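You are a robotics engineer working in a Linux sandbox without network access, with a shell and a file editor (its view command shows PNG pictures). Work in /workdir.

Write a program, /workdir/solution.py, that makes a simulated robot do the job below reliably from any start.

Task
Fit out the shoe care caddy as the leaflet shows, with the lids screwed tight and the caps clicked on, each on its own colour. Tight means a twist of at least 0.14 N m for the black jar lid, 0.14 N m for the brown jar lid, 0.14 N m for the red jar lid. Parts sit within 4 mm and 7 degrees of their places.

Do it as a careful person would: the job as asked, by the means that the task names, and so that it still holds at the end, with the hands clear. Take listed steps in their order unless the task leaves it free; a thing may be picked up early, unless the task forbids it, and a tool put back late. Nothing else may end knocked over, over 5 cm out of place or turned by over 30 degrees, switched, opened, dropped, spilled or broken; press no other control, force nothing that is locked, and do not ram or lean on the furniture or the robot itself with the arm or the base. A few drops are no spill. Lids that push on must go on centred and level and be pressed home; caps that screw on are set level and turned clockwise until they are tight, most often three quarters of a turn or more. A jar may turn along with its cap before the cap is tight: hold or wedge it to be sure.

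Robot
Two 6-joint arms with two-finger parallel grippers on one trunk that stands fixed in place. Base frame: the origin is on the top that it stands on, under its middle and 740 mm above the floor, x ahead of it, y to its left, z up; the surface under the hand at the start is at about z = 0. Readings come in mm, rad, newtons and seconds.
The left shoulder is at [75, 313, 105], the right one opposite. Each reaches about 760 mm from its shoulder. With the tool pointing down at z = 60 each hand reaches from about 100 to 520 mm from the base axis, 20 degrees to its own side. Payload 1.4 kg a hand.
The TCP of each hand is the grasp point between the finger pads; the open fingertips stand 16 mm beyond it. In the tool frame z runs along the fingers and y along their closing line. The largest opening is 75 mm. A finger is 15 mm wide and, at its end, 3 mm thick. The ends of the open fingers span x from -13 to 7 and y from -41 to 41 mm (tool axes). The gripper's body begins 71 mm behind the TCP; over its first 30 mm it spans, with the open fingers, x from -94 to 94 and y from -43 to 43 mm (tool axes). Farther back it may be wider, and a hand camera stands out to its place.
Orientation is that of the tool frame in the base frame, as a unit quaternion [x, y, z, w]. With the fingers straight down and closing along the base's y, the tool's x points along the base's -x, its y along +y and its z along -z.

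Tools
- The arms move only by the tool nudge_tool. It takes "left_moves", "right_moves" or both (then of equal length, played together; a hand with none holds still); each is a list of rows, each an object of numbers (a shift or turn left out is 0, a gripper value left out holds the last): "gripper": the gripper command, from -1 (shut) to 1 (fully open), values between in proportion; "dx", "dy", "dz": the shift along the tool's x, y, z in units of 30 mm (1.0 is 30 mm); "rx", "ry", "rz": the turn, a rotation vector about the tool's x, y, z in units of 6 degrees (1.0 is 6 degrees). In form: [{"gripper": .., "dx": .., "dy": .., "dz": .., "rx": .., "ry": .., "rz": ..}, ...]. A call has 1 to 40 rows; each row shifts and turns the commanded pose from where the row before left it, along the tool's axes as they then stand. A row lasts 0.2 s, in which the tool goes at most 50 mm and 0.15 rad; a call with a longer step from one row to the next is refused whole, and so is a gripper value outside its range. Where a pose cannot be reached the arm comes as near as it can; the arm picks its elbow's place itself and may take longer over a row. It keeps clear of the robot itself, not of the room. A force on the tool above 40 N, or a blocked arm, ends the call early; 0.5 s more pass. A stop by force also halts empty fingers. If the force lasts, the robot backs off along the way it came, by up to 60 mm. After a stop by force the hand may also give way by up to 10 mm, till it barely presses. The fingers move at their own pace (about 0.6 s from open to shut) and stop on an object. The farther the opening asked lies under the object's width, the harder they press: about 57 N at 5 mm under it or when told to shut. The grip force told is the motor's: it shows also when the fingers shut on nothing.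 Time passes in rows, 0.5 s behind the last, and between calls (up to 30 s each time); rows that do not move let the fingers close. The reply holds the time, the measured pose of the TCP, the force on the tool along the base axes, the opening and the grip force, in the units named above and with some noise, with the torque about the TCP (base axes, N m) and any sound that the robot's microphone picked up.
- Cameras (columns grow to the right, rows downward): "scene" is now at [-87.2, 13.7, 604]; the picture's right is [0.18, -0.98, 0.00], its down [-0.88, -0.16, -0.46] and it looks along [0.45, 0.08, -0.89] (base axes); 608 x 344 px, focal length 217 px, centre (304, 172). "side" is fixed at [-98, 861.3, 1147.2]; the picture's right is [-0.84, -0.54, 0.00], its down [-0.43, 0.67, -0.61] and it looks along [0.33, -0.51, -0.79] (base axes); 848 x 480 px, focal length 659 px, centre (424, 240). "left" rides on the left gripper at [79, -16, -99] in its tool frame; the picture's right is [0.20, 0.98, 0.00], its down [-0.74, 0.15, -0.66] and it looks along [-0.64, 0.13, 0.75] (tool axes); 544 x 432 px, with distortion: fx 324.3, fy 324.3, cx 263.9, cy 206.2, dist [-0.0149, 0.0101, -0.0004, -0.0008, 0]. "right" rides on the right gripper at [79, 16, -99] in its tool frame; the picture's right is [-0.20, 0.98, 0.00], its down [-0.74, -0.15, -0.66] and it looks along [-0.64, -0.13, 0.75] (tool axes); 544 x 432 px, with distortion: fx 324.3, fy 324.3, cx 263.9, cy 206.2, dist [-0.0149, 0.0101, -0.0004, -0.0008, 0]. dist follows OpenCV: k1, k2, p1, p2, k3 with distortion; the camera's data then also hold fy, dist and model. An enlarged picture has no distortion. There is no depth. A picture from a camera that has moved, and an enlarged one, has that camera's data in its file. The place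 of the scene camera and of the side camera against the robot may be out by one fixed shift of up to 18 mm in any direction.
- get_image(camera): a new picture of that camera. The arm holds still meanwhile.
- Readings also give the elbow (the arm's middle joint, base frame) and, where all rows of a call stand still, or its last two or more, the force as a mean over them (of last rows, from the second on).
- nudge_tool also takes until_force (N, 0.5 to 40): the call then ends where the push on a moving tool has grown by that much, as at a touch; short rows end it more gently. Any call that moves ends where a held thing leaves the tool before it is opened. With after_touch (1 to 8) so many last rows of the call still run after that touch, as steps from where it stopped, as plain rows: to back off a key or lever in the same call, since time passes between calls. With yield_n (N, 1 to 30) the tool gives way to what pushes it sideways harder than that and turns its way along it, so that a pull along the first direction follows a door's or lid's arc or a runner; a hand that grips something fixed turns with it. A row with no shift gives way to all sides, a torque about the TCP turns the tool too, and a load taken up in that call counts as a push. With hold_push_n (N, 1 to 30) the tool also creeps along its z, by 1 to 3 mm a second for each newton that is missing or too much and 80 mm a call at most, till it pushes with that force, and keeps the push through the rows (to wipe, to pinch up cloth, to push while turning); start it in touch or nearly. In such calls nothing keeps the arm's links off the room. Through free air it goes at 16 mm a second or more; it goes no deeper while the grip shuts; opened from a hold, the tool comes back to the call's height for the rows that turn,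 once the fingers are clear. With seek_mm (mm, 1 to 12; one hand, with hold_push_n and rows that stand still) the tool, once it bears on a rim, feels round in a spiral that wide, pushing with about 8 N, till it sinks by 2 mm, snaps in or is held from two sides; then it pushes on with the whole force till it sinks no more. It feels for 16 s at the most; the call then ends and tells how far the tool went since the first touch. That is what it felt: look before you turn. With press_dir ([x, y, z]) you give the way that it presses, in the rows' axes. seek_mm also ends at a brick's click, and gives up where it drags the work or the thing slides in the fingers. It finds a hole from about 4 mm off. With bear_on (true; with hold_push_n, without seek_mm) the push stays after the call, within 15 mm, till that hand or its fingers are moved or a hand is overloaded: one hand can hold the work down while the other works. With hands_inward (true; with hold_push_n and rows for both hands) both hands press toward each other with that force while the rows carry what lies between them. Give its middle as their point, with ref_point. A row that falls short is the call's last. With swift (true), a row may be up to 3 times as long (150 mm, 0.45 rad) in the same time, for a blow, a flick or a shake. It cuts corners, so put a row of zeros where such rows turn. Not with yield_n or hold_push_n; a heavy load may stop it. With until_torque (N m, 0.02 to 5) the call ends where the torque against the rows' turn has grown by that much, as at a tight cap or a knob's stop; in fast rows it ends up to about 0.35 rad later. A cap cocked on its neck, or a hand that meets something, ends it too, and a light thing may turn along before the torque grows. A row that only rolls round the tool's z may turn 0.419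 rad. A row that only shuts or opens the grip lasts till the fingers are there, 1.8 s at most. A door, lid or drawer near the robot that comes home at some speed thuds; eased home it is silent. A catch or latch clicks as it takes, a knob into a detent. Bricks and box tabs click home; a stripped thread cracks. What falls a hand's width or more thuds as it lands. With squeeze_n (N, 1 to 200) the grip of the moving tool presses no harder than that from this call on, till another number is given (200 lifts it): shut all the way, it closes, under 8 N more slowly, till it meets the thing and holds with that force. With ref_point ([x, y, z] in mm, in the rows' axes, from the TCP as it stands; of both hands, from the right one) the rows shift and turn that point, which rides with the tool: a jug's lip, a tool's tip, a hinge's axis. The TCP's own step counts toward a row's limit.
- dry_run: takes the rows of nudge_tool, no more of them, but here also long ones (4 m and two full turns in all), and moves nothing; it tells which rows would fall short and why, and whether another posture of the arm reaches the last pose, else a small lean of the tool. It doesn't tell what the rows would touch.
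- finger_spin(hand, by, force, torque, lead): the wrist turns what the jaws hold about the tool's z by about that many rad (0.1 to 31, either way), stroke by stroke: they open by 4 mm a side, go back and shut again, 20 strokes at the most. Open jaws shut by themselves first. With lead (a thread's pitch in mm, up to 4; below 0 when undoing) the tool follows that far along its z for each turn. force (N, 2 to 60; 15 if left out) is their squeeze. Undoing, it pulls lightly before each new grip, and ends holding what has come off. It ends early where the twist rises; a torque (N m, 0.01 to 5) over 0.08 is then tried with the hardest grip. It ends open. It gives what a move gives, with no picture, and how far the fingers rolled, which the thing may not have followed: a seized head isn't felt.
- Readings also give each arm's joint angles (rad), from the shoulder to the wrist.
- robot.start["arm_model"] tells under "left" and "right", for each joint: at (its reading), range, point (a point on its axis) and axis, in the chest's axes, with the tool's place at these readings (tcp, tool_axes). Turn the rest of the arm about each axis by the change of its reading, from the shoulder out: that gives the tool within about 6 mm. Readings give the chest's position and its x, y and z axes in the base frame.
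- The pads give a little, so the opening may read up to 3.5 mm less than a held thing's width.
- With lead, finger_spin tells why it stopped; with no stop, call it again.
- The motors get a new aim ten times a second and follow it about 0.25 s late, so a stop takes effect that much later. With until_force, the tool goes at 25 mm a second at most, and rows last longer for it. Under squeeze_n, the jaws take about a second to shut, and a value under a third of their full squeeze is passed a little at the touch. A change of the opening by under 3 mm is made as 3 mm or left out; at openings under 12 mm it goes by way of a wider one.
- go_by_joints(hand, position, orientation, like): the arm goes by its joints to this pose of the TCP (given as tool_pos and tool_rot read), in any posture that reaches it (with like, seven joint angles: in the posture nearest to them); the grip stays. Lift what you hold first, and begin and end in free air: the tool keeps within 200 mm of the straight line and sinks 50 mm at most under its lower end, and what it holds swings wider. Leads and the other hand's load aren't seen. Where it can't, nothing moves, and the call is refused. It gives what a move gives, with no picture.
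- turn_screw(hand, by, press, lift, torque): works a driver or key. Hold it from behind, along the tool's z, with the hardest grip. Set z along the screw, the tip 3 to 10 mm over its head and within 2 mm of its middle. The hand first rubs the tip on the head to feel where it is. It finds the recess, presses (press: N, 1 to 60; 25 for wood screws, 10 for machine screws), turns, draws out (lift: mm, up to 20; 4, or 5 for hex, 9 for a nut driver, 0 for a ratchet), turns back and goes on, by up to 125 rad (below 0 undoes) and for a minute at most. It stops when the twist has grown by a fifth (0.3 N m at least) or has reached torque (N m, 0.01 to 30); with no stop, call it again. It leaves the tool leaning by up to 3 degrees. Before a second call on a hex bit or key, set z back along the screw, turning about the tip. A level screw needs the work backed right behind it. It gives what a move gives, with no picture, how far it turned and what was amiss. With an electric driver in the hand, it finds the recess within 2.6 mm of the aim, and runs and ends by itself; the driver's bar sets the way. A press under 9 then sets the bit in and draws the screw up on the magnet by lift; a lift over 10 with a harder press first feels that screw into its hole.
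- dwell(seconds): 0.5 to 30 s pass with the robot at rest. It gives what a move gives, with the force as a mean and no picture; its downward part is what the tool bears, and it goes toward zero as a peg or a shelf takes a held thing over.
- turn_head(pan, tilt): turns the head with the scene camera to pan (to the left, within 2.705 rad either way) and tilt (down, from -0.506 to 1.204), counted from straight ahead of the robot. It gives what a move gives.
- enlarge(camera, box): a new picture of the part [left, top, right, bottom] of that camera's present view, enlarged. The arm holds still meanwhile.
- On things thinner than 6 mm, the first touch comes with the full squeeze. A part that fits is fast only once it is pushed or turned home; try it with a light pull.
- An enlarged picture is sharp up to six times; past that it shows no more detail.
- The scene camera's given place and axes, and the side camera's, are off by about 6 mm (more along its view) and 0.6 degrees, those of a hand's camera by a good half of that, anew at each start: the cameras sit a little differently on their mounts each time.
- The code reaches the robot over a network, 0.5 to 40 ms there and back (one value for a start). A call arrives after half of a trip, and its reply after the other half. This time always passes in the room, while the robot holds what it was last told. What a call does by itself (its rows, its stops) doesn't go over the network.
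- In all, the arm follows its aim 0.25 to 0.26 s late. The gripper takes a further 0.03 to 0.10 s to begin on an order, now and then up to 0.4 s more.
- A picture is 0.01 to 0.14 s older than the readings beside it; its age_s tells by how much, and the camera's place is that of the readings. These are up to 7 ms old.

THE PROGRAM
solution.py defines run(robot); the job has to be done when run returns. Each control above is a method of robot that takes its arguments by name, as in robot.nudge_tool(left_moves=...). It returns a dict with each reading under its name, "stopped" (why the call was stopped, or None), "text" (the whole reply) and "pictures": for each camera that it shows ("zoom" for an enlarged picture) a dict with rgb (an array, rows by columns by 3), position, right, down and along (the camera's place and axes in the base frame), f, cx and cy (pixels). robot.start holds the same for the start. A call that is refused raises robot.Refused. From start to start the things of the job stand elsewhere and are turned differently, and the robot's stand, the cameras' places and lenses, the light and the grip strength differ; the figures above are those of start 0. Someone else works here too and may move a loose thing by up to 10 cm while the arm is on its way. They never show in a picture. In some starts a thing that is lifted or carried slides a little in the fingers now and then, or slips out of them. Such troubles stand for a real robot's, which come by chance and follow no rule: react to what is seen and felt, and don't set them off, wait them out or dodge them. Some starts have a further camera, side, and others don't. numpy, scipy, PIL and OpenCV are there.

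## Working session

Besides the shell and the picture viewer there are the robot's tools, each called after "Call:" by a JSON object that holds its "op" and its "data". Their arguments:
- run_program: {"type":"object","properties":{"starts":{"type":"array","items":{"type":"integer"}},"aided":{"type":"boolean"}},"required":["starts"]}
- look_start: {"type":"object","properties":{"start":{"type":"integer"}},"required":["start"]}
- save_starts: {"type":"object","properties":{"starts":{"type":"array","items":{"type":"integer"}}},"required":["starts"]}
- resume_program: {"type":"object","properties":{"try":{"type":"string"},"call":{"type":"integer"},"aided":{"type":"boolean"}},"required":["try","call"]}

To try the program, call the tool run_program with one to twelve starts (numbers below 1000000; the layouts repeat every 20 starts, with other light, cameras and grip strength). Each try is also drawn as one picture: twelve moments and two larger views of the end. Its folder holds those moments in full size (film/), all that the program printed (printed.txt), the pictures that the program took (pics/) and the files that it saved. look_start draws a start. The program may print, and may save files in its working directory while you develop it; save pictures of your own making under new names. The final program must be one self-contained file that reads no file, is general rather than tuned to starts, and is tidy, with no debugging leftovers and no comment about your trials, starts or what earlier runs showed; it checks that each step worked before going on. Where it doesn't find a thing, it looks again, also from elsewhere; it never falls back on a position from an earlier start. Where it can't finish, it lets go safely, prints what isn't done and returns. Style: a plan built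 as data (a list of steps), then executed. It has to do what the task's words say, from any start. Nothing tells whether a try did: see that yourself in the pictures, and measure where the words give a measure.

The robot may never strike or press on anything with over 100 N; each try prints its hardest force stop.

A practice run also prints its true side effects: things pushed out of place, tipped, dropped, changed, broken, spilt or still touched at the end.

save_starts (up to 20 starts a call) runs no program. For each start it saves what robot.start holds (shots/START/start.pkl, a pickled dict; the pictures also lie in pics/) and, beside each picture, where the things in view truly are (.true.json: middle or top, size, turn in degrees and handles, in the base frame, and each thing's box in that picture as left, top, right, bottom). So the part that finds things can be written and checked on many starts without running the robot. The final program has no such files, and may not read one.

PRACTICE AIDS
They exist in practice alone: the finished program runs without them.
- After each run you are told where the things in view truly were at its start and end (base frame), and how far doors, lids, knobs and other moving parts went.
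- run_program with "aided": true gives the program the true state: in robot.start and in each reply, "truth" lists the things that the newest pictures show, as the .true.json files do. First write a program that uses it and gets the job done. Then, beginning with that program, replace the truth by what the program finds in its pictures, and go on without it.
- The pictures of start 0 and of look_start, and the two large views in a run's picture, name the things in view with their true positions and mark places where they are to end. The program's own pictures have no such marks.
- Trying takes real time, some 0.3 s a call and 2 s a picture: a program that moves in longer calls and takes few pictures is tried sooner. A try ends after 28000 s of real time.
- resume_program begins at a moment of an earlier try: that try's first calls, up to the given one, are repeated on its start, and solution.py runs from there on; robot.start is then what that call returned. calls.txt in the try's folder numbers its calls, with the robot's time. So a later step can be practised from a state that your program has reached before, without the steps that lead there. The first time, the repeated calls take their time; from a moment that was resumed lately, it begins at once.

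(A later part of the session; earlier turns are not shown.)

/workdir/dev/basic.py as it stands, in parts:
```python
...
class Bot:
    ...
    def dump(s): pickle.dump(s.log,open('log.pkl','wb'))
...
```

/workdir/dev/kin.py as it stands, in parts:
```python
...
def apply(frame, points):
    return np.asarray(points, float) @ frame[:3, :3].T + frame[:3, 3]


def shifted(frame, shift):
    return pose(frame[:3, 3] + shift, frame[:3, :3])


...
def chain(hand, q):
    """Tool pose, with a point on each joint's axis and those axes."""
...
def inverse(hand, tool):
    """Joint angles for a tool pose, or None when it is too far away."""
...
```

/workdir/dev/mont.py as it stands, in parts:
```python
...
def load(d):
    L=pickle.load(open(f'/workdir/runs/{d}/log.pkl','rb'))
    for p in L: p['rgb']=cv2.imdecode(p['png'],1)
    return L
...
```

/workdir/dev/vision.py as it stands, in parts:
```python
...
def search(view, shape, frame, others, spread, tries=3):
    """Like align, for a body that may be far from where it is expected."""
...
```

```bash
cd /workdir; cat dev/planning.py dev/rig.py
```

```text
from parts import *

# ---------------------------------------------------------------- planning

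ROOM = 2.0  # the least clearance at a grasp
LEEWAY = 16.0  # the least clearance on the way
STAND = Shape(tubes=[(0, 0, 0, 55, 0, 70, DARK), (-20, 0, 0, 45, 70, 300, DARK), (-60, 0, 0, 60, 300, 600, DARK)],
              vague=[(box(15, 105, s * 195, s * 405, 0, 10), DARK) for s in BOTH], step=FAR)


@lru_cache(maxsize=None)
def gripper_skin(opening):
    """Points on the fingers and balls that fill the gripper: x, y, z and radius."""
    balls = [(x, y, -83, 12) for x in (-82, -63, -44, -25, -6) for y in (-33, -11, 11, 33)]
    balls += [(-44, 0, z, 36) for z in (-118, -150)] + [(x, 0, -110, 14) for x in (5, 30, 55)] + [(79, 0, -104, 30)]
    for z in np.linspace(FINGER[0, 0], FINGER[-1, 0], 14):
        x0, x1, inner, outer = (np.interp(-z, -FINGER[:, 0], column) for column in FINGER.T[1:])
        for s in BOTH:
            balls += [(x, s * (opening / 2 + outer), z, 0) for x in np.linspace(x0, x1, int((x1 - x0) / 9) + 2)]
            balls += [(x, s * (opening / 2 + inner), z, 0) for x in (x0, x1)]
    return np.array(balls, float)


def arm_skin(arm, q, opening, load=None):
    """The balls that fill the arm at these readings; load is a part and its pose in the hand."""
    tool, points, spins = chain(arm.hand, arm.actual(q))
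    hand = gripper_skin(round(opening))
    elbow, knuckle, wrist = points[2:5]
    balls = [np.c_[apply(tool, hand[:, :3]), hand[:, 3]],
             np.c_[[wrist, wrist + 55 * spins[4], knuckle, 0.7 * knuckle + 0.3 * elbow], [42, 38, 50, 42]]]
    if load:
        balls.append(np.c_[apply(tool @ load[1], load[0].skin), np.zeros(len(load[0].skin))])
    return np.vstack(balls)


def clearances(balls, bodies):
    """The gap between the balls and the table, and each body that is near them."""
    gaps = [(balls[:, 2] - balls[:, 3]).min()]
    for shape, frame in bodies:
        local = (balls[:, :3] - frame[:3, 3]) @ frame[:3, :3]
        near = np.maximum(shape.low - local, local - shape.high).max(1) < balls[:, 3] + 25
        if near.any():
            gaps.append((shape.distance(local[near]) - balls[near, 3]).min())
    return np.array(gaps)


def awkwardness(q):
    """A cost for joint angles; infinite when they are out of reach."""
    if slack(q) < 0.03:
        return np.inf
    return 2 * np.exp(-slack(q) / 0.08) + 4 * np.exp(-(q[2] - LOW[2]) / 0.25) + 0.4 * q[4] ** 2 + 0.1 * q[5] ** 2


@dataclass
class Stance:
    """Where the tool is as it takes or sets down a part, and the ways there."""
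    rest: np.ndarray  # the part's pose
    tool: np.ndarray
    back: np.ndarray  # the open hand, drawn back
    lifted: np.ndarray  # the hand with the part lifted clear
    cost: float
    sweep: float = 0.0  # how far the hand can turn a lid from here


@dataclass
class Leg:
    """One carry of a part, from a stance to a stance."""
    arm: Arm
    hold: np.ndarray  # the part's pose in the hand
    source: Stance
    target: Stance
    cost: float


def holds(part, lying):
    """The poses that a part may have in the hand, with their costs, the best first."""
    tilts = range(-170, 181, 10) if lying else range(-20, 51, 10)
    found = [(0.3 * rank + min(((tilt - 15) / 35) ** 2, 1.5), inv(pose([x, 0, z], tool_axes(0, deg(tilt))) @ pose(-PAD)))
             for rank, (x, z) in enumerate(part.kind.spots) for tilt in tilts]
    return sorted(found, key=lambda entry: entry[0])


def twins(part, rest):
    """The poses in which a part looks the same and can be taken with a level grip."""
    if not part.kind.round:
        return [rest, rest @ pose(rotation=rot("z", np.pi))]
    if abs(rest[2, 2]) > 0.7:
        level, turns = -np.arctan2(rest[1, 0], rest[0, 0]) * np.sign(rest[2, 2]), np.arange(36) * 10
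    else:
        level, turns = np.arctan2(rest[2, 1], rest[2, 0]), (0, 180, 12, -12, 168, 192)
    return [rest @ pose(rotation=rot("z", level + deg(turn))) for turn in turns]


def stand_off(part, hold):
    """How far the hand draws back for its fingertips to clear the part."""
    points = apply(hold, part.skin)
    return float(np.clip(32 - points[np.abs(points[:, 0]) < 30, 2].min(), 40, 75))


class Planner:
    """Finds grasps and ways for one part among the bodies around it."""

    def __init__(self, part, bodies):
        self.part, self.bodies = part, [*bodies, (STAND, np.eye(4))]
        self.memory = {}

    def crowding(self, arm, tool, opening, extra=()):
        """A cost for how near the hand comes to other things; infinite when it touches."""
        gaps = clearances(arm_skin(arm, arm.joints_for(tool), opening), [*self.bodies, *extra])
        return np.inf if gaps.min() < ROOM else float(np.sum(4 * np.exp(-gaps / 4)))

    def options(self, arm, hold, rest, rise):
        """The stances for each twin of the pose, with only the cost of their joint angles."""
        back = pose([0, 0, -stand_off(self.part, hold)])
        for twin in twins(self.part, rest):
            tool = twin @ inv(hold)
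            stance = Stance(twin, tool, tool @ back, shifted(tool, rise * UP), np.inf)
            if tool[2, 2] < 0.35:
                stance.cost = awkwardness(arm.joints_for(tool))
            if stance.cost < np.inf:
                stance.cost = max(stance.cost, *(awkwardness(arm.joints_for(t)) for t in (stance.back, stance.lifted)))
            yield stance

    def stance(self, arm, hold, rest, rise, margin, near=None):
        """The best stance at a pose of the part, or None; margin is the fingers' gap
        to the part when open, and near is a pose of the tool to keep close to."""
        options = [s for s in self.options(arm, hold, rest, rise) if s.cost < np.inf]
        for stance in options:
            stance.cost += 0 if near is None else 3 * gap(stance.tool, near)[1]
        best, opening = None, self.part.kind.width + 2 * margin
        for stance in sorted(options, key=lambda s: s.cost):
            if best and stance.cost >= best.cost:
                break
            stance.cost += self.crowding(arm, stance.tool, opening, [(self.part.shape, stance.rest)])
            if stance.cost < (best.cost if best else np.inf):
                ways = (blend(stance.tool, stance.back, 0.4), stance.back, blend(stance.tool, stance.lifted, 0.5),
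                        stance.lifted)
                stance.cost += max(self.crowding(arm, tool, opening) for tool in ways)
            if stance.cost < (best.cost if best else np.inf):
                best = stance
        return best

    def turning_stance(self, arm, hold, rest, rise, margin):
        """The stance from which the hand can turn a lid farthest clockwise, or None."""
        options, opening = list(self.options(arm, hold, rest, rise)), self.part.kind.width + 2 * margin
        for stance in options:
            if stance.cost < np.inf:
                stance.cost += self.crowding(arm, stance.tool, opening)
        best, best_cost = None, np.inf
        for first, stance in enumerate(options):
            for count in range(3, 10):
                costs = [options[first - k].cost for k in range(count + 1)]
                cost = 0.5 * (max(costs) + np.mean(costs)) + 14 / count
                if cost < best_cost and self.crowding(arm, stance.back, opening) < np.inf:
                    best, best_cost = replace(stance, cost=cost, sweep=deg(10 * count)), cost
        return best

    def leg(self, arms, start, goal, lying=False, bound=np.inf):
        """The best carry between two sites, or None.  A site gives the stance for an arm and a hold."""
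        best = None
        for arm in arms:
            for number, (cost, hold) in enumerate(holds(self.part, lying)):
                stances = []
                for site in (goal, start):
                    if cost < bound:
                        key = (site, arm.hand, lying, number)
                        if key not in self.memory:
                            self.memory[key] = site(arm, hold)
                        stances.append(self.memory[key])
                        cost += stances[-1].cost if stances[-1] else np.inf
                if cost < bound and self.way(arm, arm.joints_for(stances[1].lifted), arm.joints_for(stances[0].lifted),
                                             self.part.kind.width, (self.part, hold)):
                    best, bound = Leg(arm, hold, stances[1], stances[0], cost), cost
        return best

    def ladder(self, arm, q, opening, load):
        """Joint angles that climb from q, tipping the hand outward only as far as it has to."""
        def room(joints):
            return clearances(arm_skin(arm, joints, opening, load), self.bodies).min()

        rungs, rooms = [q], [room(q)]
        for _ in range(16):
            tool = arm.tool_at(rungs[-1])
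            pivot = apply(tool, load[1][:3, 3] if load else [0, 0, 16])
            swing, options = rot("z", rungs[-1][0]), []
            for tip, inward in ((0, 0), (4, 0), (0, 8), (8, 0), (4, 8), (12, 0), (8, 12), (0, -8), (8, -8)):
                turn = expm(-deg(tip) * swing[:, 1])
                joints = arm.joints_for(pose(pivot + 14 * UP - inward * swing[:, 0] + turn @ (tool[:3, 3] - pivot),
                                             turn @ tool[:3, :3]))
                if slack(joints) >= min(0.05, slack(rungs[-1])) and joints[2] > min(0.6, rungs[-1][2] - 0.01):
                    options.append((room(joints), joints))
                    if options[-1][0] >= min(rooms[-1] - 0.5, LEEWAY):
                        break
            best = max(options, key=lambda entry: entry[0], default=(-np.inf, None))
            if best[0] < min(rooms[-1] - 0.5, 4.0):
                break
            rooms.append(best[0])
            rungs.append(best[1])
        return rungs, rooms

    def free(self, arm, a, b, opening, load, leeway):
        count = int(np.abs((b - a) * [500, 500, 400, 280, 220, 160]).max() / 18) + 2
        order = np.argsort(np.arange(1, count) * 0.618 % 1)
        return all(clearances(arm_skin(arm, a + (b - a) * (k + 1) / count, opening, load), self.bodies).min() >= leeway
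                   for k in order)

    def way(self, arm, start, goal, opening, load=None):
        """Joint angles to pass from start to goal, or None."""
        (up, up_rooms), (down, down_rooms) = (self.ladder(arm, q, opening, load) for q in (start, goal))
        pairs = [(i, j) for i in range(len(up)) for j in range(len(down)) if min(up_rooms[i], down_rooms[j]) >= LEEWAY]
        pairs.sort(key=lambda pair: sum(pair) + 0.5 * max(pair))
        for i, j in pairs[:40:2] + pairs[40::6] + pairs[-1:]:
            if self.free(arm, up[i], down[j], opening, load, LEEWAY):
                return up[:i + 1] + down[j::-1]
        for i, j in pairs[-1:]:
            high = np.array([(up[i][0] + down[j][0]) / 2, 0.0, 1.3, 0.9, 0.0, (up[i][5] + down[j][5]) / 2])
            if all(self.free(arm, q, high, opening, load, LEEWAY) for q in (up[i], down[j])):
                return up[:i + 1] + [high] + down[j::-1]
        return None
from planning import *
from devlog import *  # dev

# --------------------------------------------------------------------- rig


class Trouble(Exception):
    """A step did not go as expected."""


@dataclass
class Fit:
    """A thing's pose as fitted in one view."""
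    frame: np.ndarray
    information: np.ndarray
    share: float  # of the expected edges that were found
    count: int  # of the expected edges
    good: bool = False


def rows_between(poses):
    """The rows of nudge_tool that lead from each pose to the next."""
    twists = [twist_of(a, b) / np.repeat([30.0, deg(6)], 3) for a, b in zip(poses, poses[1:])]
    return [dict(zip(("dx", "dy", "dz", "rx", "ry", "rz"), map(float, twist))) for twist in twists]


def eased(place, pace):
    """Poses along place(0..1) that start and stop gently, at most pace mm apart."""
    probes = [place(share) for share in np.linspace(0, 1, 7)]
    length = 6 * max(max(d, 330 * a) for d, a in map(gap, probes, probes[1:])) / pace
    count = int(np.ceil(length + min(2.0, 0.5 * length) + 1e-6))
    speeds = np.minimum(np.minimum(np.arange(count), np.arange(count)[::-1]) + 1, 3)
    return [place(share) for share in np.cumsum(speeds) / speeds.sum()]


class Rig:
    """The robot with its cameras, and what is known of the things around it."""

    def __init__(self, robot):
        self.robot, self.belief, self.things = robot, Belief(), {}
        self.arms = [Arm(self.belief, hand) for hand in SIDE]
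        self.head = Node(self.belief, np.eye(4), np.zeros((6, 6)))
        self.wide = None
        for arm in self.arms:
            arm.read(robot.start)

    def call(self, control, **arguments):
        reply = getattr(self.robot, control)(**arguments)
        for arm in self.arms:
            arm.read(reply)
        log_call(self, control, arguments, reply)  # dev
        return reply

    # ---- moving

    def nudge(self, arm, poses, grip=None, **options):
        """One call that leads the arm's reading through these poses; grip is an opening in mm."""
        rows = rows_between([arm.reading, *poses]) or [{}]
        if grip is not None:
            rows[0]["gripper"] = float(np.clip(grip / 37.5 - 1, -1, 1))
        return self.call("nudge_tool", **{arm.hand + "_moves": rows}, **options)

    def follow(self, arm, stations, grip=None, pace=40.0):
        """Pass through these joint angles in free air."""
        poses = []
        for a, b in zip([arm.q, *stations], stations):
            poses += eased(lambda share: forward(arm.hand, a + share * (b - a)), pace)
        for first in range(0, len(poses), 40):
            stopped = self.nudge(arm, poses[first:first + 40], grip)["stopped"]
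            if stopped:
                raise Trouble(f"the {arm.hand} arm was stopped on its way: {stopped}")

    def aim(self, arm, tool):
        """What the arm reads when its tool truly has this pose."""
        q = arm.joints_for(tool)
        if slack(q) < -0.02:
            raise Trouble(f"the {arm.hand} arm can't reach there")
        return forward(arm.hand, q)

    def glide(self, arm, tool, pace=12.0, grip=None, **options):
        """Take the tool along a straight line to a pose."""
        start = arm.frame
        poses = eased(lambda share: self.aim(arm, blend(start, tool, share)), max(pace, gap(start, tool)[0] / 30))
        return self.nudge(arm, poses, grip, **options)

    def grip(self, arm, opening, **options):
        return self.nudge(arm, [], opening, **options)

    # ---- looking

    def bodies(self, *without):
        """The shapes and poses of all that is known, but for the given things and arms."""
        found = [(thing.shape, thing.frame) for thing in self.things.values()
                 if thing.known and getattr(thing.parent, "known", True) and thing not in without]
        for arm in self.arms:
            found += [] if arm in without else [(arm.shape, arm.frame), *arm.links()]
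        return found

    def view_of(self, camera, picture):
        view = View(picture, camera.frame)
        view.camera = camera
        balance(view, self.bodies())
        log_view(self, view, picture)  # dev
        return view

    def hand_view(self, arm):
        return self.view_of(arm.camera, self.robot.get_image(camera=arm.hand)["pictures"][arm.hand])

    def head_view(self, point, focal):
        """An enlarged view from the head around a point in the room."""
        self.wide.frame = self.head.frame
        half = self.wide.size / 2 * self.wide.f / focal
        middle = np.clip(self.wide.project(point), half, self.wide.size - half)
        reply = self.robot.enlarge(camera="scene", box=[*map(float, middle - half), *map(float, middle + half)])
        return self.view_of(self.head, reply["pictures"]["zoom"])

    def fit(self, view, thing, doubt=0.0):
        """Fit a thing in a view, starting from the belief with some more doubt."""
        view.frame, frame = view.camera.frame, thing.frame
        spread, others = self.belief.relative(view.camera, thing)[2] + doubt, self.bodies(thing)
        points, tangents = expected_edges(view, thing.shape, frame, others)[:2]
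        if len(points) < 8:
            return Fit(frame, np.zeros((6, 6)), 0.0, 0)
        jacobian = edge_geometry(view, frame, points, tangents)[2]
        blur = np.sqrt(np.mean(np.sum(jacobian @ spread * jacobian, 1)))
        fit = Fit(*align(view, thing.shape, frame, others, spread, (5, 3, 2, 2))) if blur < 2.5 else None
        if fit is None or fit.share < 0.75 and blur > 1.0:
            searched = Fit(*search(view, thing.shape, frame, others, spread))
            fit = searched if fit is None or searched.share > fit.share + 0.03 else fit
        step = twist_of(frame, fit.frame)
        plausible = step @ np.linalg.solve(spread, step) < 36
        fit.good = plausible and fit.share > 0.5 and fit.count >= min(15 + 4 * blur, 150)
        log_fit(self, view, thing, fit, blur, spread)  # dev
        return fit

    def accept(self, view, thing, fit):
        """Correct the belief by a fit.  Neighbouring edges share their errors, so many count little more than a few."""
        view.frame = view.camera.frame
        scale = view.f / np.linalg.norm(apply(fit.frame, thing.shape.middle) - view.frame[:3, 3])
        trust = min(1.0, 40 / fit.count) * 0.5 / (0.25 + (0.25 * scale) ** 2)
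        self.belief.absorb(view.camera, thing, inv(view.frame) @ fit.frame, fit.information, min(trust, 1.0))

    def sight(self, view, thing, doubt=None):
        """Look for a thing where it should be, and take in what is seen."""
        fit = self.fit(view, thing, 0.0 if doubt is None else doubt)
        if fit.good:
            if doubt is not None:
                thing.loosen(doubt)
            self.accept(view, thing, fit)
        return fit
```

```bash
cd /workdir; cat dev/survey.py dev/devlog.py dev/vv.py dev/ed.py dev/p1.py; cat solution.py
```

```text
from rig import *

# ------------------------------------------------------------------ survey

def in_axes(frame, spread):
    """A covariance given in the room's axes, in those of a frame."""
    turn = np.kron(np.eye(2), frame[:3, :3].T)
    return turn @ spread @ turn.T


def on_table(thing, frame):
    """The nearest pose flat on the table, and how unsure that is."""
    flat = pose([*frame[:2, 3], 0], rot("z", np.arctan2(frame[1, 0], frame[0, 0])))
    return flat, spread_of([10, 10, 0.2], [0.03, 0.03, 4])


def headings(angles):
    return [rot("z", deg(angle)) for angle in angles]


# The things that stand about: name, shape, the middle and the radius of the part
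# of the table to search first, and the headings to try.
FURNISHINGS = [
    ("caddy", caddy_shape(), (310, 60), 220, headings(range(0, 180, 10))),
    ("rack", rack_shape(), (420, 400), 200, headings(range(-110, -69, 5))),
    ("mat", mat_shape(), (330, -230), 200, headings(range(-16, 17, 8))),
    ("low tub", tub_shape(152.4, 82.7, 51.4, 40, (25, 75, 160)), (340, -480), 140, headings(range(-16, 17, 8))),
    ("high tub", tub_shape(145, 115, 103, 95, (185, 115, 135)), (330, 670), 140, headings(range(-12, 13, 6))),
    ("leaflet", leaflet_shape(), (470, 80), 140, headings(range(-6, 7, 6))),
]
TILES = [(380, -260), (330, 60), (350, 400), (120, -100), (120, 250)]  # enlarged head views that cover the table


class Survey(Rig):
    """Finds the things on the table, and finds out how the cameras and arms sit."""

    def poised(self, arm, swing, radius, height):
        place = np.array([60, 300 * SIDE[arm.hand], height]) + radius * rot("z", swing)[:, 0]
        return inverse(arm.hand, pose(place, tool_axes(swing, deg(25))))

    def parking(self, arm):
        return self.poised(arm, SIDE[arm.hand] * deg(95), 400, 240)

    def travel(self, arm, goal, grip=None):
        """Take the hand and its load to these joint angles, round what is in the way."""
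        load = arm.load and (arm.load, arm.load.local)
        planner = Planner(arm.load, self.bodies(arm, arm.load))
        stations = planner.way(arm, arm.q, goal, max(arm.opening, grip or 0), load)
        if stations is None:
            raise Trouble(f"there is no free way for the {arm.hand} arm")
        self.follow(arm, stations[1:] or [goal], grip)

    def park(self, arm):
        if np.abs(arm.q - self.parking(arm)).max() > 0.2:
            self.travel(arm, self.parking(arm))

    def wake(self):
        """Raise the arms out of the head's view, and see how each camera sits over its fingers."""
        for arm in self.arms:
            self.sight(self.view_of(arm.camera, self.robot.start["pictures"][arm.hand]), arm)
            rungs = Planner(None, []).ladder(arm, arm.q, arm.opening, None)[0]
            self.follow(arm, [*rungs[1:9], self.poised(arm, arm.q[0], 330, 240), self.parking(arm)])
        self.call("turn_head", pan=0.0, tilt=1.0)
        picture = self.robot.get_image(camera="scene")["pictures"]["scene"]
        self.head.put(View(picture).told, spread_of(11, 0.6))
        self.wide = self.view_of(self.head, picture)

    def judge(self, view, thing, frame, settle):
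        """Try a thing near a pose: how well it fits the view (0 to 1), and where.
        settle gives the nearest pose in which it can rest, and how unsure that is."""
        score, thing.known = 0.0, True
        for _ in range(2):
            thing.put(*settle(thing, frame))
            fit = self.fit(view, thing)
            score, frame = fit.share * colour_fit(view, thing.shape, fit.frame, self.bodies(thing)), fit.frame
            if fit.count < 15 or score < 0.15:
                break
        thing.known = False
        return score * min(fit.count / (15 + 0.1 * len(thing.shape.points)), 1), frame

    def adopt(self, view, thing, frame, settle):
        """Take a thing as found; where it stands on the table tells nothing about the camera."""
        thing.put(*settle(thing, frame))
        thing.known = True
        fit = self.fit(view, thing)
        thing.loosen(in_axes(thing.frame, spread_of([100, 100, 0], 0)))
        self.accept(view, thing, fit)

    def find_furnishing(self, thing, middle, radius, axes):
        view, thing.known = self.wide, False
        view.frame = self.head.frame
        frames = scan(view, thing.shape, [pose([*middle, 0], turn) for turn in axes], self.bodies(), radius, 8, 3)
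        if frames:
            view = self.head_view(frames[0][:3, 3] if thing.name == "leaflet" else apply(frames[0], thing.shape.middle), 500)
        if thing.name == "caddy":
            frames += [frame @ pose(rotation=rot("z", np.pi)) for frame in frames]
        trials = [self.judge(view, thing, frame, on_table) for frame in frames]
        log('furnishing', thing.name, [(round(s, 2), f[:2, 3].round()) for s, f in trials])  # dev
        score, frame = max(trials, key=lambda trial: trial[0], default=(0, None))
        if score > 0.15:
            self.adopt(view, thing, frame, on_table)
        return thing.known

    def level_under(self, part, frame):
        """The height of the top that a loose part rests on; None if it is astride the mat's edge."""
        mat = self.things["mat"]
        if not mat.known:
            return 0.0
        local = np.abs(apply(inv(mat.frame) @ frame, np.vstack([part.shape.middle, *part.shape.corners])))[:, :2]
        beyond = (local - mat.shape.high[:2]).max(1)
        return MAT_TOP if beyond[0] < -4 else 0.0 if beyond.min() > 2 else None

    def settled(self, part, frame):
        """The nearest pose in which a part can rest, and how unsure that is."""
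        axes = min((a for attitude in part.attitudes() for a in attitude), key=lambda a: -a[2] @ frame[2, :3])
        level, flat = self.level_under(part, frame), frame[:3, :3]
        if part.kind.round and abs(axes[2, 2]) < 0.5:
            flat = rot("z", np.arctan2(frame[0, 2], -frame[1, 2])) @ rot("x", np.pi / 2)
        else:
            sine = np.cross(flat @ axes[2], UP)
            flat = expm(unit(sine) * np.arcsin(np.linalg.norm(sine))) @ flat
        rest = part.resting(apply(frame, part.shape.middle)[:2], flat, MAT_TOP / 2 if level is None else level)
        room = spread_of([5, 5, 3], [8, 8, 8]) if level is None else spread_of([5, 5, 0.3], [0.1, 0.1, 8])
        keep = np.diag([1, 1, 1, 1, 1, 0.01 if part.kind.round else 1])
        return rest, keep @ in_axes(rest, room) @ keep + spread_of(0.01, 0.001)

    def spot(self, view, part, middle, radius):
        """Search a view for a loose part around a point; True if it is there."""
        part.known, view.frame = False, view.camera.frame
        best, rivals = (0.36, None), self.bodies()
        for attitude, chance in zip(part.attitudes(), (1.0, 0.95, 0.7)):
            frames = [part.resting(np.array(middle[:2]), axes, MAT_TOP / 2) for axes in attitude]
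            free = [frame for frame in scan(view, part.shape, frames, rivals, radius, 4, 20)
                    if clearances(np.c_[apply(frame, part.skin), np.zeros(len(part.skin))], rivals).min() > -7]
            for frame in free[:3]:
                score, frame = self.judge(view, part, frame, self.settled)
                log('   spot', part.name, f'{score:.2f}', frame[:3, 3], frame[2, :3])  # dev
                best = (score * chance, frame) if score * chance > best[0] else best
            if best[0] > (0.8 if part.kind in (BOTTLE, CAP) else 0.5):
                break
        if best[1] is not None:
            self.adopt(view, part, best[1], self.settled)
        return part.known

    def find_parts(self, parts, tiles):
        """Search the table for parts from the head, tile by tile."""
        for part in parts:
            part.known = False
        for tile in tiles:
            missing = [part for part in parts if not part.known]
            view = missing and self.head_view([*tile, 20], 650)
            for part in missing:
                self.spot(view, part, tile, 260)

    def overlook(self, arm, point, turn, tilt):
        """Joint angles at which the hand's camera looks at a point from well above."""
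        away = point[:2] - [60, 300 * SIDE[arm.hand]]
        planner, options = Planner(None, self.bodies(arm)), []
        for extra in range(0, 41, 10):
            for distance in (330, 370, 420, 470):
                axes = tool_axes(np.arctan2(away[1], away[0]) + deg(turn), deg(tilt + extra))
                camera = pose(rotation=axes) @ arm.camera.local @ pose(rotation=rot("x", -deg(8)))
                q = arm.joints_for(pose(point - distance * camera[:3, 2] - camera[:3, 3], axes))
                cost = awkwardness(q) + extra / 20 + distance / 200
                if cost < np.inf and clearances(arm_skin(arm, q, 75), planner.bodies).min() > 45:
                    options.append((cost, q))
        return min(options, key=lambda entry: entry[0], default=(None, None))[1]

    def calibrate(self, arm):
        """Look at known things from a few postures, which shows how the arm's readings are off."""
        landmarks = [self.things[name] for name in ("caddy", "rack", "mat") if self.things[name].known]
        own = self.things["rack" if arm.hand == "left" else "mat"]
        caddy = self.things["caddy"]
        for thing, turn, tilt in ((own, 0, 0), (caddy, 30, -10), (caddy, -30, 10)):
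            q = self.overlook(arm, apply(thing.frame, thing.shape.middle), turn, tilt) if thing.known else None
            if q is not None:
                self.travel(arm, q)
                view = self.hand_view(arm)
                self.sight(view, arm)
                for other in sorted(landmarks, key=lambda other: other is not thing):
                    self.sight(view, other)
                log('arm', arm.hand, np.degrees(arm.errors[:9]), arm.errors[9:12])  # dev
        self.park(arm)

    def survey(self):
        for name, shape, *_ in FURNISHINGS:
            self.things[name] = Thing(self.belief, name, shape)
        for step in PLAN:
            self.things[step.name] = Part(self.belief, step)
        parts = [self.things[step.name] for step in PLAN]
        for part in parts:
            if part.step.racked:
                part.put(pose([*part.step.racked, MAT_TOP]), part.spread([1.5, 1, 0.3], 1.5), self.things["rack"])
                part.known = True
        self.wake()
        for name, _, middle, radius, axes in FURNISHINGS:
            thing = self.things[name]
            if not self.find_furnishing(thing, middle, radius, axes) and name in ("caddy", "rack"):
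                if not self.find_furnishing(thing, (330, 0), 600, headings(range(0, 360, 10))):
                    raise Trouble(f"the {name} is not to be seen")
        loose = [part for kind in (JAR, BOTTLE, LID, CAP) for part in parts if part.kind is kind]
        self.find_parts(loose, TILES)
        for arm in self.arms:
            self.calibrate(arm)
import os, pickle, time, cv2, numpy as np
from vision import *
np.set_printoptions(precision=2,suppress=True,linewidth=200)
class D: f=None; views=0; calls=0; clock=0; t0=time.time(); on=True
def log(*a):
    if not D.on: return
    if D.f is None: D.f=open('log.txt','a')
    print(*a,file=D.f,flush=True)
def log_call(rig,control,args,r):
    D.clock=r['clock']
    if not D.on: return
    hs=[h for h in SIDE if h+'_moves' in args or args.get('hand')==h]
    opt={k:v for k,v in args.items() if not k.endswith('_moves')}
    for a in rig.arms:
        if a.hand in hs:
            rows=args.get(a.hand+'_moves',[]); g=[x['gripper'] for x in rows if 'gripper' in x]
            extra=[l for l in r['text'].split('\n') if l.strip() and not any(l.startswith(p) for p in('clock','left_','right_','chest','head'))]
            log(f"#{D.calls} t={r['clock']:.1f} {a.hand[0]} {control[:5]} n={len(rows)} {opt or ''} {'g=%.1f'%(37.5*(1+g[0])) if g else ''} tool={a.frame[:3,3]} F={a.force} M={a.moment} w={a.opening} ff={r[a.hand+'_finger_force']}",r['stopped'] or '',' | '.join(extra)[:400])
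def log_view(rig,view,picture):
    D.views+=1; view.number=D.views
    if not D.on: return
    os.makedirs('v',exist_ok=True)
    p={k:v for k,v in picture.items() if k!='rgb'}; p['png']=cv2.imencode('.png',picture['rgb'])[1]
    p['frame']=view.frame; p['things']={n:t.frame for n,t in rig.things.items() if t.known}
    p['arms']={a.hand:(a.frame,a.opening,a.reading) for a in rig.arms}
    pickle.dump(p,open(f'v/{D.views}.pkl','wb'))
    log(f"view {D.views} #{D.calls} cam={view.frame[:3,3]} f={view.f:.0f} cpu={time.process_time():.0f} wall={time.time()-D.t0:.0f}")
def log_fit(rig,view,thing,fit,blur,spread):
    if not D.on: return
    t=twist_of(thing.frame,fit.frame); name=getattr(thing,'name',None) or thing.hand
    log(f"   fit v{view.number} {name}: share {fit.share:.2f} n {fit.count} blur {blur:.1f} d {t[:3]} {np.degrees(t[3:])} chi {np.sqrt(t@np.linalg.solve(spread,t)):.1f}")
    with open(f'v/{view.number}.fits','ab') as f: pickle.dump((name,inv(view.frame)@fit.frame,fit.share,fit.count,inv(view.frame)@thing.frame),f)
class Counted:
    """Counts the calls, as calls.txt does."""
    def __init__(s,robot): s._r=robot; s.start=robot.start; s.Refused=getattr(robot,'Refused',Exception)
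    def __getattr__(s,n):
        f=getattr(s._r,n)
        def g(**k):
            D.calls+=1
            return f(**k)
        return g
def checkpoint(job,tag):
    if not D.on: return
    os.makedirs('ck',exist_ok=True)
    robot=job.robot; job.robot=None
    pickle.dump((job,D.calls,D.views),open(f'ck/{D.calls}.pkl','wb')); job.robot=robot
    log(f'=== checkpoint {D.calls} {tag}')
"""vv.py run views cols scale [crop] : overlay logged views (last good fit per thing, else belief)"""
from dbg import *
from survey import *
import glob
D.on=False
def shapes():
    S={n:s for n,s,*_ in FURNISHINGS}; b=Belief()
    for s in PLAN: S[s.name]=Part(b,s).shape
    return S
def rundir(r): return glob.glob(f'/workdir/runs/{r}*')[0]
def loadview(r,n):
    p=pickle.load(open(f'{rundir(r)}/v/{n}.pkl','rb')); p['rgb']=cv2.imdecode(p['png'],1); fits=[]
    if os.path.exists(f'{rundir(r)}/v/{n}.fits'):
        f=open(f'{rundir(r)}/v/{n}.fits','rb')
        while True:
            try: fits.append(pickle.load(f))
            except EOFError: break
    v=View(p,p['frame']); return v,p,fits
def show(r,n,scale,crop=None,raw=False):
    v,p,fits=loadview(r,n); S=shapes()
    B={k:(S[k],f) for k,f in p['things'].items()}
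    for h,(f,o,_) in p['arms'].items(): B[h]=(gripper_shape(round(o)),f); S[h]=B[h][0]
    best={}
    for name,rel,sh,cnt,prior in fits:
        if cnt and sh>=best.get(name,0)-0.02: best[name]=sh; B[name]=(S[name],v.frame@rel)
    names=list(B); balance(v,list(B.values()))
    return overlay(v,list(B.values()),draw=[] if raw else [names.index(k) for k in best],scale=scale,crop=crop)
if __name__=='__main__':
    a=sys.argv; ns=eval(a[2]); crop=eval(a[5]) if len(a)>5 else None
    montage([show(a[1],abs(n),float(a[4]),crop,n<0) for n in ns],int(a[3]),labels=ns)
def sub(path,old,new,cnt=1):
    s=open(path).read(); assert old in s,(path,old); open(path,'w').write(s.replace(old,new) if cnt==0 else s.replace(old,new,cnt))
def between(path,a,b,new):
    s=open(path).read(); i=s.index(a); j=len(s) if b is None else s.index(b,i); open(path,'w').write(s[:i]+new+s[j:])
import sys,json,time,pickle
from planning import *
np.set_printoptions(precision=2,suppress=True,linewidth=170)
LEAF={0:(529,115),1:(525,20),2:(523,60),3:(520,110),4:(514,130),5:(476,110),7:(525,30),8:(522,112),9:(529,125),10:(470,110)}
def scene(st):
    t=json.load(open(f'/workdir/shots/{st}/pics/000_scene.true.json'))['things']
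    T={}
    for x in t: T[x['name']+('2' if x['name'] in T else '')]=x
    fr=lambda n:pose(T[n]['centre'][:2]+[T[n]['foot_top_z'][0]],rot('z',deg(T[n]['yaw'])))
    bel=Belief(); arms={h:Arm(bel,h) for h in SIDE}
    th={}
    for n,S,F in [('caddy',caddy_shape(),fr('shoe care caddy')),('rack',rack_shape(),shifted(fr('handle panel'),[0,0,-8]))]:
        th[n]=Thing(bel,n,S); th[n].local=F
    far=max(apply(th['caddy'].local,box(-150,150,-95,95,0,0))[:,0].max()+20,T['handle panel']['centre'][0]+80)
    th['leaf']=Thing(bel,'leaf',leaflet_shape(266)); th['leaf'].local=pose([*LEAF.get(st,(far,T['handle panel']['centre'][1]-320)),0])
    for s in PLAN:
        p=th[s.name]=Part(bel,s)
        if s.racked: p.local=th['rack'].local@pose([*s.racked,8])
        else:
            k=[n for n in T if n.startswith(s.colour) and n.endswith(s.name.split()[1])]
            p.local=pose(fr(k[0])[:3,3].round()*[1,1,0]+[0,0,8]) if k else pose([T['black polish jar']['centre'][0]+130,T['black polish jar']['centre'][1]-(0 if s.colour=='white' else 50),0])
    return arms,th
if __name__=='__main__':
  for st in eval(sys.argv[1]):
    arms,th=scene(st); out=[];t0=time.time()
    for s in PLAN:
        p=th[s.name]; seat=th[s.base].frame@p.seat
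        P=Planner(p,[(t.shape,t.frame) for t in th.values() if t is not p])
        start=lambda arm,hold:P.stance(arm,hold,p.frame,(38 if s.kind in(DAUBER,HORN) else 22) if s.racked else 15,6)
        goal=lambda arm,hold:(P.turning_stance if s.action=='screw' else P.stance)(arm,hold,seat,s.kind.depth+10,3.5)
        leg=P.leg(arms.values(),start,goal); tag=''
        if leg is None:
            tag='*'
            for xy in [(200,-60),(330,-80),(170,-130)]:
                spot=lambda arm,hold,xy=xy:P.stance(arm,hold,pose([*xy,0]),15,6)
                leg=P.leg(arms.values(),spot,goal)
                if leg: break
        if leg:
            h=inv(leg.hold); tilt=np.degrees(np.arctan2(h[0,2],-h[2,2]))
            out.append(f"{tag}{leg.arm.hand[0]}{tilt:.0f}/{leg.target.cost:.0f}"+(f"s{np.degrees(leg.target.sweep):.0f}" if s.action=='screw' else ''))
        else: out.append('NONE')
        p.local=seat
    print(st,' '.join(f'{o:9s}' for o in out),round(time.time()-t0),flush=True)
import os
os.environ['OMP_NUM_THREADS']='1'
import sys
sys.path.insert(0,'/workdir/dev')
from survey import *
def run(robot):
    s=Survey(Counted(robot)); arm=s.arms[1]; out=[]
    for roll in (0,45,-45,90,-90,112,-112):
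      for tilt in (-30,-15,0,15,35):
        for z in (20,70,130):
          for mode in (0,1):
            if mode and (roll==0 or tilt==0): continue
            R=tool_axes(deg(roll),deg(tilt)) if mode==0 else rot('y',-deg(tilt))@tool_axes(deg(roll))
            P=[pose([60+r,-300,z],R) for r in range(260,30,-8)]
            r=robot.dry_run(right_moves=rows_between([arm.reading]+P))
            out.append((roll,tilt,z,mode,P,r['text']))
    pickle.dump(out,open('dry.pkl','wb'))
    print(out[7][-1][:1200])
```

```bash
cd /workdir/dev; cat > s1.py <<'EOF'
import pickle,re
from planning import *
np.set_printoptions(precision=2,suppress=True,linewidth=200)
out=pickle.load(open('/workdir/runs/012_start12/dry.pkl','rb'))
print(len(out))
for k in (0,7,30,60): print(out[k][:4],out[k][-1][:900],'\n')
EOF
OMP_NUM_THREADS=1 python s1.py
```

```text
177
(0, -30, 20, 0) right hand would fall short: row 22, 23, 24, 25, 26, 27, 28, 29 (row 22: the arm would meet the robot's body; short by 9.0 mm and 0.0 rad; no clear posture reaches the last pose from here) 

(0, 0, 70, 0) right hand would fall short: row 18, 19, 20, 21, 22, 23, 24, 25, 26, 27, 28, 29 (row 18: the arm would meet the robot's body; short by 11.0 mm and 0.0 rad; no clear posture reaches the last pose from here) 

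(45, 15, 20, 0) right hand would fall short: row 19, 20, 21, 22, 23, 24, 25, 26, 27, 28, 29 (row 19: the arm would meet the robot's body; short by 8.0 mm and 0.0 rad; no clear posture reaches the last pose from here) 

(-45, 15, 70, 1) right hand would fall short: row 20, 21, 22, 23, 24, 25, 26, 27, 28, 29 (row 20: the arm would meet the robot's body; short by 6.0 mm and 0.0 rad; no clear posture reaches the last pose from here) 
```

```bash
cd /workdir/dev; cat > s1.py <<'EOF'
import pickle,re,collections
from planning import *
np.set_printoptions(precision=1,suppress=True,linewidth=200)
out=pickle.load(open('/workdir/runs/012_start12/dry.pkl','rb'))
why=collections.Counter()
R=[]
for roll,tilt,z,mode,P,text in out:
    m=re.search(r'\(row (\d+): ([^;]*); short by ([\d.]+) mm and ([\d.]+)',text)
    if not m: why[text[:60]]+=1; continue
    why[m[2]]+=1
    if 'body' not in m[2]: continue
    n=int(m[1])-1; short=float(m[3])
    p=shifted(P[n],[short,0,0]) if short<20 else P[n]
    q=inverse('right',p)
    if q is None: continue
    tool,pts,sp=chain('right',q)
    cam=apply(tool,[79,16,-99])
    def seg(x,a,b):
        t=np.clip((x-a)@(b-a)/((b-a)@(b-a)),0,1); return np.linalg.norm(x-a-t*(b-a)),t
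    R.append((roll,tilt,z,mode,n,short,p,q))
    if n>0 and len(R)%2==0: print(roll,tilt,z,mode,'n',n,short,m[4],'r',round(p[0,3]-60),'q',q,'cam',cam-[60,-300,0],'cam-up %.0f %.2f'%seg(cam,pts[1],pts[2]),'cam-col %.0f %.2f'%seg(cam,pts[0]*[1,1,0],pts[0]), 'cam-fore %.0f %.2f'%seg(cam,pts[2],pts[3]))
print(why)
pickle.dump(R,open('s1.pkl','wb'))
EOF
OMP_NUM_THREADS=1 python s1.py
```

```text
0 -15 20 0 n 17 8.0 0.0 r 132 q [ 0.  -0.   2.3  1.1 -0.   0. ] cam [ 81.3  16.  136.1] cam-up 63 0.12 cam-col 89 1.00 cam-fore 170 0.68
0 0 20 0 n 13 6.0 0.0 r 162 q [ 0.  -0.2  2.4  0.9 -0.   0. ] cam [ 83.  16. 119.] cam-up 66 0.01 cam-col 86 1.00 cam-fore 180 0.79
0 15 20 0 n 9 5.0 0.0 r 193 q [ 0.  -0.3  2.5  0.7 -0.   0. ] cam [91.1 16.  95.2] cam-up 74 0.00 cam-col 92 0.91 cam-fore 187 0.94
0 15 130 0 n 22 7.0 0.0 r 91 q [ 0.  -0.8  2.3  1.4 -0.   0. ] cam [-10.9  16.  205.2] cam-up 52 0.35 cam-col 102 1.00 cam-fore 133 0.47
0 35 70 0 n 7 12.0 0.0 r 216 q [ 0.  -0.6  2.5  0.6 -0.   0. ] cam [ 94.5  16.  105.8] cam-up 76 0.00 cam-col 96 1.00 cam-fore 188 1.00
45 -30 20 0 n 20 10.0 0.0 r 110 q [ 0.4  0.1  2.4  1.1 -0.2  0.3] cam [ 85.3  -2.1 145.2] cam-up 63 0.18 cam-col 94 1.00 cam-fore 161 0.63
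45 -30 70 0 n 22 5.0 0.0 r 89 q [ 0.5 -0.1  2.3  1.4 -0.2  0.3] cam [ 64.3  -2.1 195.2] cam-up 52 0.33 cam-col 111 1.00 cam-fore 135 0.49
45 -15 20 1 n 22 8.0 0.0 r 92 q [ 0.2 -0.2  2.5  1.1  0.   0.6] cam [ 52.7 -44.5 133. ] cam-up 61 0.08 cam-col 75 1.00 cam-fore 174 0.71
45 -15 70 1 n 22 10.0 0.0 r 94 q [ 0.2 -0.3  2.4  1.3  0.   0.6] cam [ 54.7 -44.5 183. ] cam-up 71 0.26 cam-col 105 1.00 cam-fore 154 0.56
45 0 70 0 n 21 11.0 0.0 r 103 q [ 0.2 -0.5  2.4  1.2 -0.   0.6] cam [ 35.8 -44.5 169. ] cam-up 63 0.20 cam-col 86 1.00 cam-fore 159 0.60
45 15 20 0 n 18 8.0 0.0 r 124 q [-0.  -0.6  2.7  0.9  0.2  0.8] cam [ 40.6 -60.8  95.2] cam-up 65 0.00 cam-col 73 0.91 cam-fore 190 0.87
45 15 70 0 n 19 6.0 0.0 r 114 q [-0.  -0.7  2.5  1.2  0.2  0.8] cam [ 30.6 -60.8 145.2] cam-up 70 0.09 cam-col 79 1.00 cam-fore 177 0.70
45 15 130 0 n 22 7.0 0.0 r 91 q [-0.  -0.8  2.3  1.5  0.2  0.8] cam [  7.6 -60.8 205.2] cam-up 86 0.31 cam-col 117 1.00 cam-fore 152 0.53
45 35 20 0 n 13 8.0 0.0 r 164 q [-0.3 -0.6  2.7  0.8  0.5  1. ] cam [ 66.8 -74.6  55.8] cam-up 97 0.00 cam-col 100 0.53 cam-fore 203 1.00
45 35 70 0 n 17 8.0 0.0 r 132 q [-0.4 -0.8  2.6  1.2  0.6  1.2] cam [ 34.8 -74.6 105.8] cam-up 68 0.00 cam-col 82 1.00 cam-fore 203 0.88
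45 35 130 1 n 19 11.0 0.0 r 119 q [ 0.6 -1.   2.4  1.2 -0.3  0.3] cam [  7.2 -44.5 172.6] cam-up 57 0.25 cam-col 81 1.00 cam-fore 148 0.56
-45 -30 20 1 n 25 8.0 0.0 r 68 q [-0.2 -0.   2.5  1.2 -0.1 -0.6] cam [ 78.9  67.2 128. ] cam-up 92 0.09 cam-col 106 1.00 cam-fore 179 0.74
-45 -15 20 0 n 24 6.0 0.0 r 74 q [-0.4 -0.3  2.6  1.1  0.1 -0.4] cam [ 49.5  47.2 136.1] cam-up 65 0.11 cam-col 75 1.00 cam-fore 170 0.70
-45 -15 70 0 n 22 7.0 0.0 r 91 q [-0.4 -0.3  2.4  1.3  0.1 -0.4] cam [ 66.5  47.2 186.1] cam-up 84 0.26 cam-col 115 1.00 cam-fore 153 0.58
-45 0 20 0 n 21 6.0 0.0 r 98 q [-0.2 -0.5  2.6  1.  -0.  -0.5] cam [ 53.5  67.2 119. ] cam-up 81 0.02 cam-col 87 1.00 cam-fore 181 0.80
-45 0 130 0 n 22 10.0 0.0 r 94 q [-0.2 -0.6  2.2  1.5 -0.  -0.5] cam [ 49.5  67.2 229. ] cam-up 108 0.37 cam-col 149 1.00 cam-fore 146 0.53
-45 15 20 1 n 20 10.0 0.0 r 110 q [-0.3 -0.8  2.7  1.   0.1 -0.5] cam [ 41.3  67.2 104.1] cam-up 77 0.00 cam-col 79 0.99 cam-fore 180 0.82
-45 15 70 1 n 19 6.0 0.0 r 114 q [-0.3 -0.8  2.5  1.1  0.1 -0.5] cam [ 45.3  67.2 154.1] cam-up 86 0.12 cam-col 95 1.00 cam-fore 170 0.71
-45 15 130 1 n 22 9.0 0.0 r 93 q [-0.4 -0.8  2.3  1.4  0.1 -0.4] cam [ 24.3  67.2 214.1] cam-up 96 0.35 cam-col 130 1.00 cam-fore 144 0.54
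-45 35 20 1 n 16 8.0 0.0 r 140 q [-0.4 -1.1  2.9  0.8  0.2 -0.4] cam [46.7 67.2 75.5] cam-up 86 0.00 cam-col 82 0.72 cam-fore 179 0.89
-45 35 70 1 n 16 4.0 0.0 r 136 q [-0.4 -1.1  2.7  1.   0.2 -0.4] cam [ 42.7  67.2 125.5] cam-up 80 0.07 cam-col 82 1.00 cam-fore 171 0.77
90 -30 20 0 n 19 5.0 0.0 r 113 q [ 0.8 -0.1  2.6  1.1 -0.3  0.7] cam [ 97.  -18.9 145.2] cam-up 91 0.14 cam-col 107 1.00 cam-fore 163 0.72
90 -30 70 0 n 18 4.0 0.0 r 120 q [ 0.8 -0.2  2.4  1.3 -0.4  0.7] cam [104.  -18.9 195.2] cam-up 104 0.31 cam-col 139 1.00 cam-fore 146 0.60
90 -15 20 1 n 20 10.0 0.0 r 110 q [ 0.3 -0.3  2.5  1.1  0.1  1.3] cam [120.2 -79.  119.8] cam-up 132 0.00 cam-col 145 1.00 cam-fore 190 0.92
90 -15 70 1 n 20 7.0 0.0 r 107 q [ 0.3 -0.4  2.4  1.4  0.1  1.3] cam [117.2 -79.  169.8] cam-up 140 0.14 cam-col 155 1.00 cam-fore 183 0.78
90 0 70 0 n 18 6.0 0.0 r 122 q [ 0.3 -0.6  2.4  1.3 -0.   1.2] cam [106. -79. 169.] cam-up 136 0.10 cam-col 147 1.00 cam-fore 182 0.81
90 15 20 0 n 17 5.0 0.0 r 129 q [-0.  -0.5  2.6  1.1  0.3  1.6] cam [ 113.  -101.9   95.2] cam-up 138 0.00 cam-col 152 0.91 cam-fore 199 1.00
90 15 70 0 n 18 7.0 0.0 r 123 q [-0.  -0.6  2.4  1.3  0.3  1.6] cam [ 107.  -101.9  145.2] cam-up 140 0.00 cam-col 153 1.00 cam-fore 199 0.96
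90 15 130 1 n 21 10.0 0.0 r 102 q [ 0.6 -0.9  2.3  1.5 -0.2  0.9] cam [ 60.9 -79.  221.5] cam-up 125 0.34 cam-col 153 1.00 cam-fore 152 0.60
90 35 70 1 n 15 11.0 0.0 r 151 q [ 0.7 -1.1  2.7  1.  -0.4  1. ] cam [ 81.1 -79.  141.9] cam-up 116 0.08 cam-col 119 1.00 cam-fore 167 0.83
-90 -30 20 0 n 19 7.0 0.0 r 115 q [-0.8 -0.1  2.6  1.1  0.4 -0.7] cam [131.   18.9 145.2] cam-up 123 0.13 cam-col 138 1.00 cam-fore 166 0.79
-90 -30 70 0 n 18 3.0 0.0 r 119 q [-0.8 -0.2  2.4  1.3  0.4 -0.7] cam [135.   18.9 195.2] cam-up 134 0.29 cam-col 163 1.00 cam-fore 153 0.68
-90 -15 20 1 n 19 3.0 0.0 r 111 q [-0.3 -0.3  2.5  1.1 -0.1 -1.3] cam [152.1  79.  111.5] cam-up 158 0.00 cam-col 171 1.00 cam-fore 191 1.00
-90 -15 70 1 n 20 8.0 0.0 r 108 q [-0.3 -0.4  2.4  1.4 -0.1 -1.3] cam [149.1  79.  161.5] cam-up 164 0.07 cam-col 178 1.00 cam-fore 190 0.90
-90 0 70 0 n 18 7.0 0.0 r 123 q [-0.3 -0.6  2.4  1.3 -0.  -1.2] cam [139.  79. 169.] cam-up 161 0.03 cam-col 172 1.00 cam-fore 187 0.94
-90 15 20 0 n 17 5.0 0.0 r 129 q [ 0.  -0.5  2.6  1.1 -0.3 -1.6] cam [145.  101.9  95.2] cam-up 162 0.00 cam-col 177 0.91 cam-fore 199 1.00
-90 15 70 0 n 18 8.0 0.0 r 124 q [ 0.  -0.6  2.4  1.3 -0.3 -1.6] cam [140.  101.9 145.2] cam-up 162 0.00 cam-col 178 1.00 cam-fore 199 1.00
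-90 15 130 1 n 20 4.0 0.0 r 104 q [-0.6 -0.9  2.3  1.5  0.2 -1. ] cam [ 93.8  79.  229.8] cam-up 156 0.28 cam-col 175 1.00 cam-fore 166 0.71
-90 35 20 1 n 13 5.0 0.0 r 161 q [-0.6 -1.1  2.9  0.7  0.3 -1.1] cam [117.3  79.  110.3] cam-up 135 0.00 cam-col 142 1.00 cam-fore 171 1.00
-90 35 130 1 n 18 10.0 0.0 r 126 q [-1.  -1.   2.5  1.3  0.5 -0.7] cam [ 82.3  79.  220.3] cam-up 138 0.35 cam-col 162 1.00 cam-fore 144 0.67
112 -30 20 1 n 21 9.0 0.0 r 101 q [ 0.2 -0.1  2.5  1.3  0.1  1.7] cam [163.3 -79.2  98.4] cam-up 167 0.00 cam-col 181 0.94 cam-fore 193 1.00
112 -15 20 0 n 16 9.0 0.0 r 141 q [ 0.6 -0.4  2.7  1.  -0.3  1.3] cam [145.2 -53.  136.1] cam-up 148 0.00 cam-col 158 1.00 cam-fore 175 0.98
112 -15 70 0 n 16 6.0 0.0 r 138 q [ 0.6 -0.5  2.5  1.2 -0.3  1.3] cam [142.2 -53.  186.1] cam-up 159 0.15 cam-col 172 1.00 cam-fore 171 0.85
112 0 20 0 n 16 8.0 0.0 r 140 q [ 0.3 -0.5  2.6  1.  -0.   1.6] cam [154.8 -79.2 119. ] cam-up 161 0.00 cam-col 174 1.00 cam-fore 188 1.00
112 15 20 0 n 16 8.0 0.0 r 140 q [-0.  -0.4  2.6  1.1  0.2  2. ] cam [ 163.3 -100.5   95.2] cam-up 175 0.00 cam-col 192 0.91 cam-fore 198 1.00
112 15 70 0 n 17 5.0 0.0 r 129 q [-0.  -0.5  2.4  1.4  0.2  2. ] cam [ 152.3 -100.5  145.2] cam-up 171 0.00 cam-col 187 1.00 cam-fore 198 1.00
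112 15 130 1 n 19 6.0 0.0 r 114 q [ 0.6 -0.9  2.3  1.5 -0.2  1.3] cam [102.6 -79.2 229.4] cam-up 164 0.25 cam-col 180 1.00 cam-fore 170 0.76
112 35 70 1 n 13 7.0 0.0 r 163 q [ 0.6 -1.1  2.8  1.  -0.4  1.4] cam [118.3 -79.2 159.6] cam-up 148 0.00 cam-col 152 1.00 cam-fore 169 0.99
Counter({"the arm would meet the robot's body": 107, 'joint 4 at its end (1 is at the shoulder)': 40, 'joint 6 at its end (1 is at the shoulder)': 28, 'joint 4, 6 at its end (1 is at the shoulder)': 2})
```

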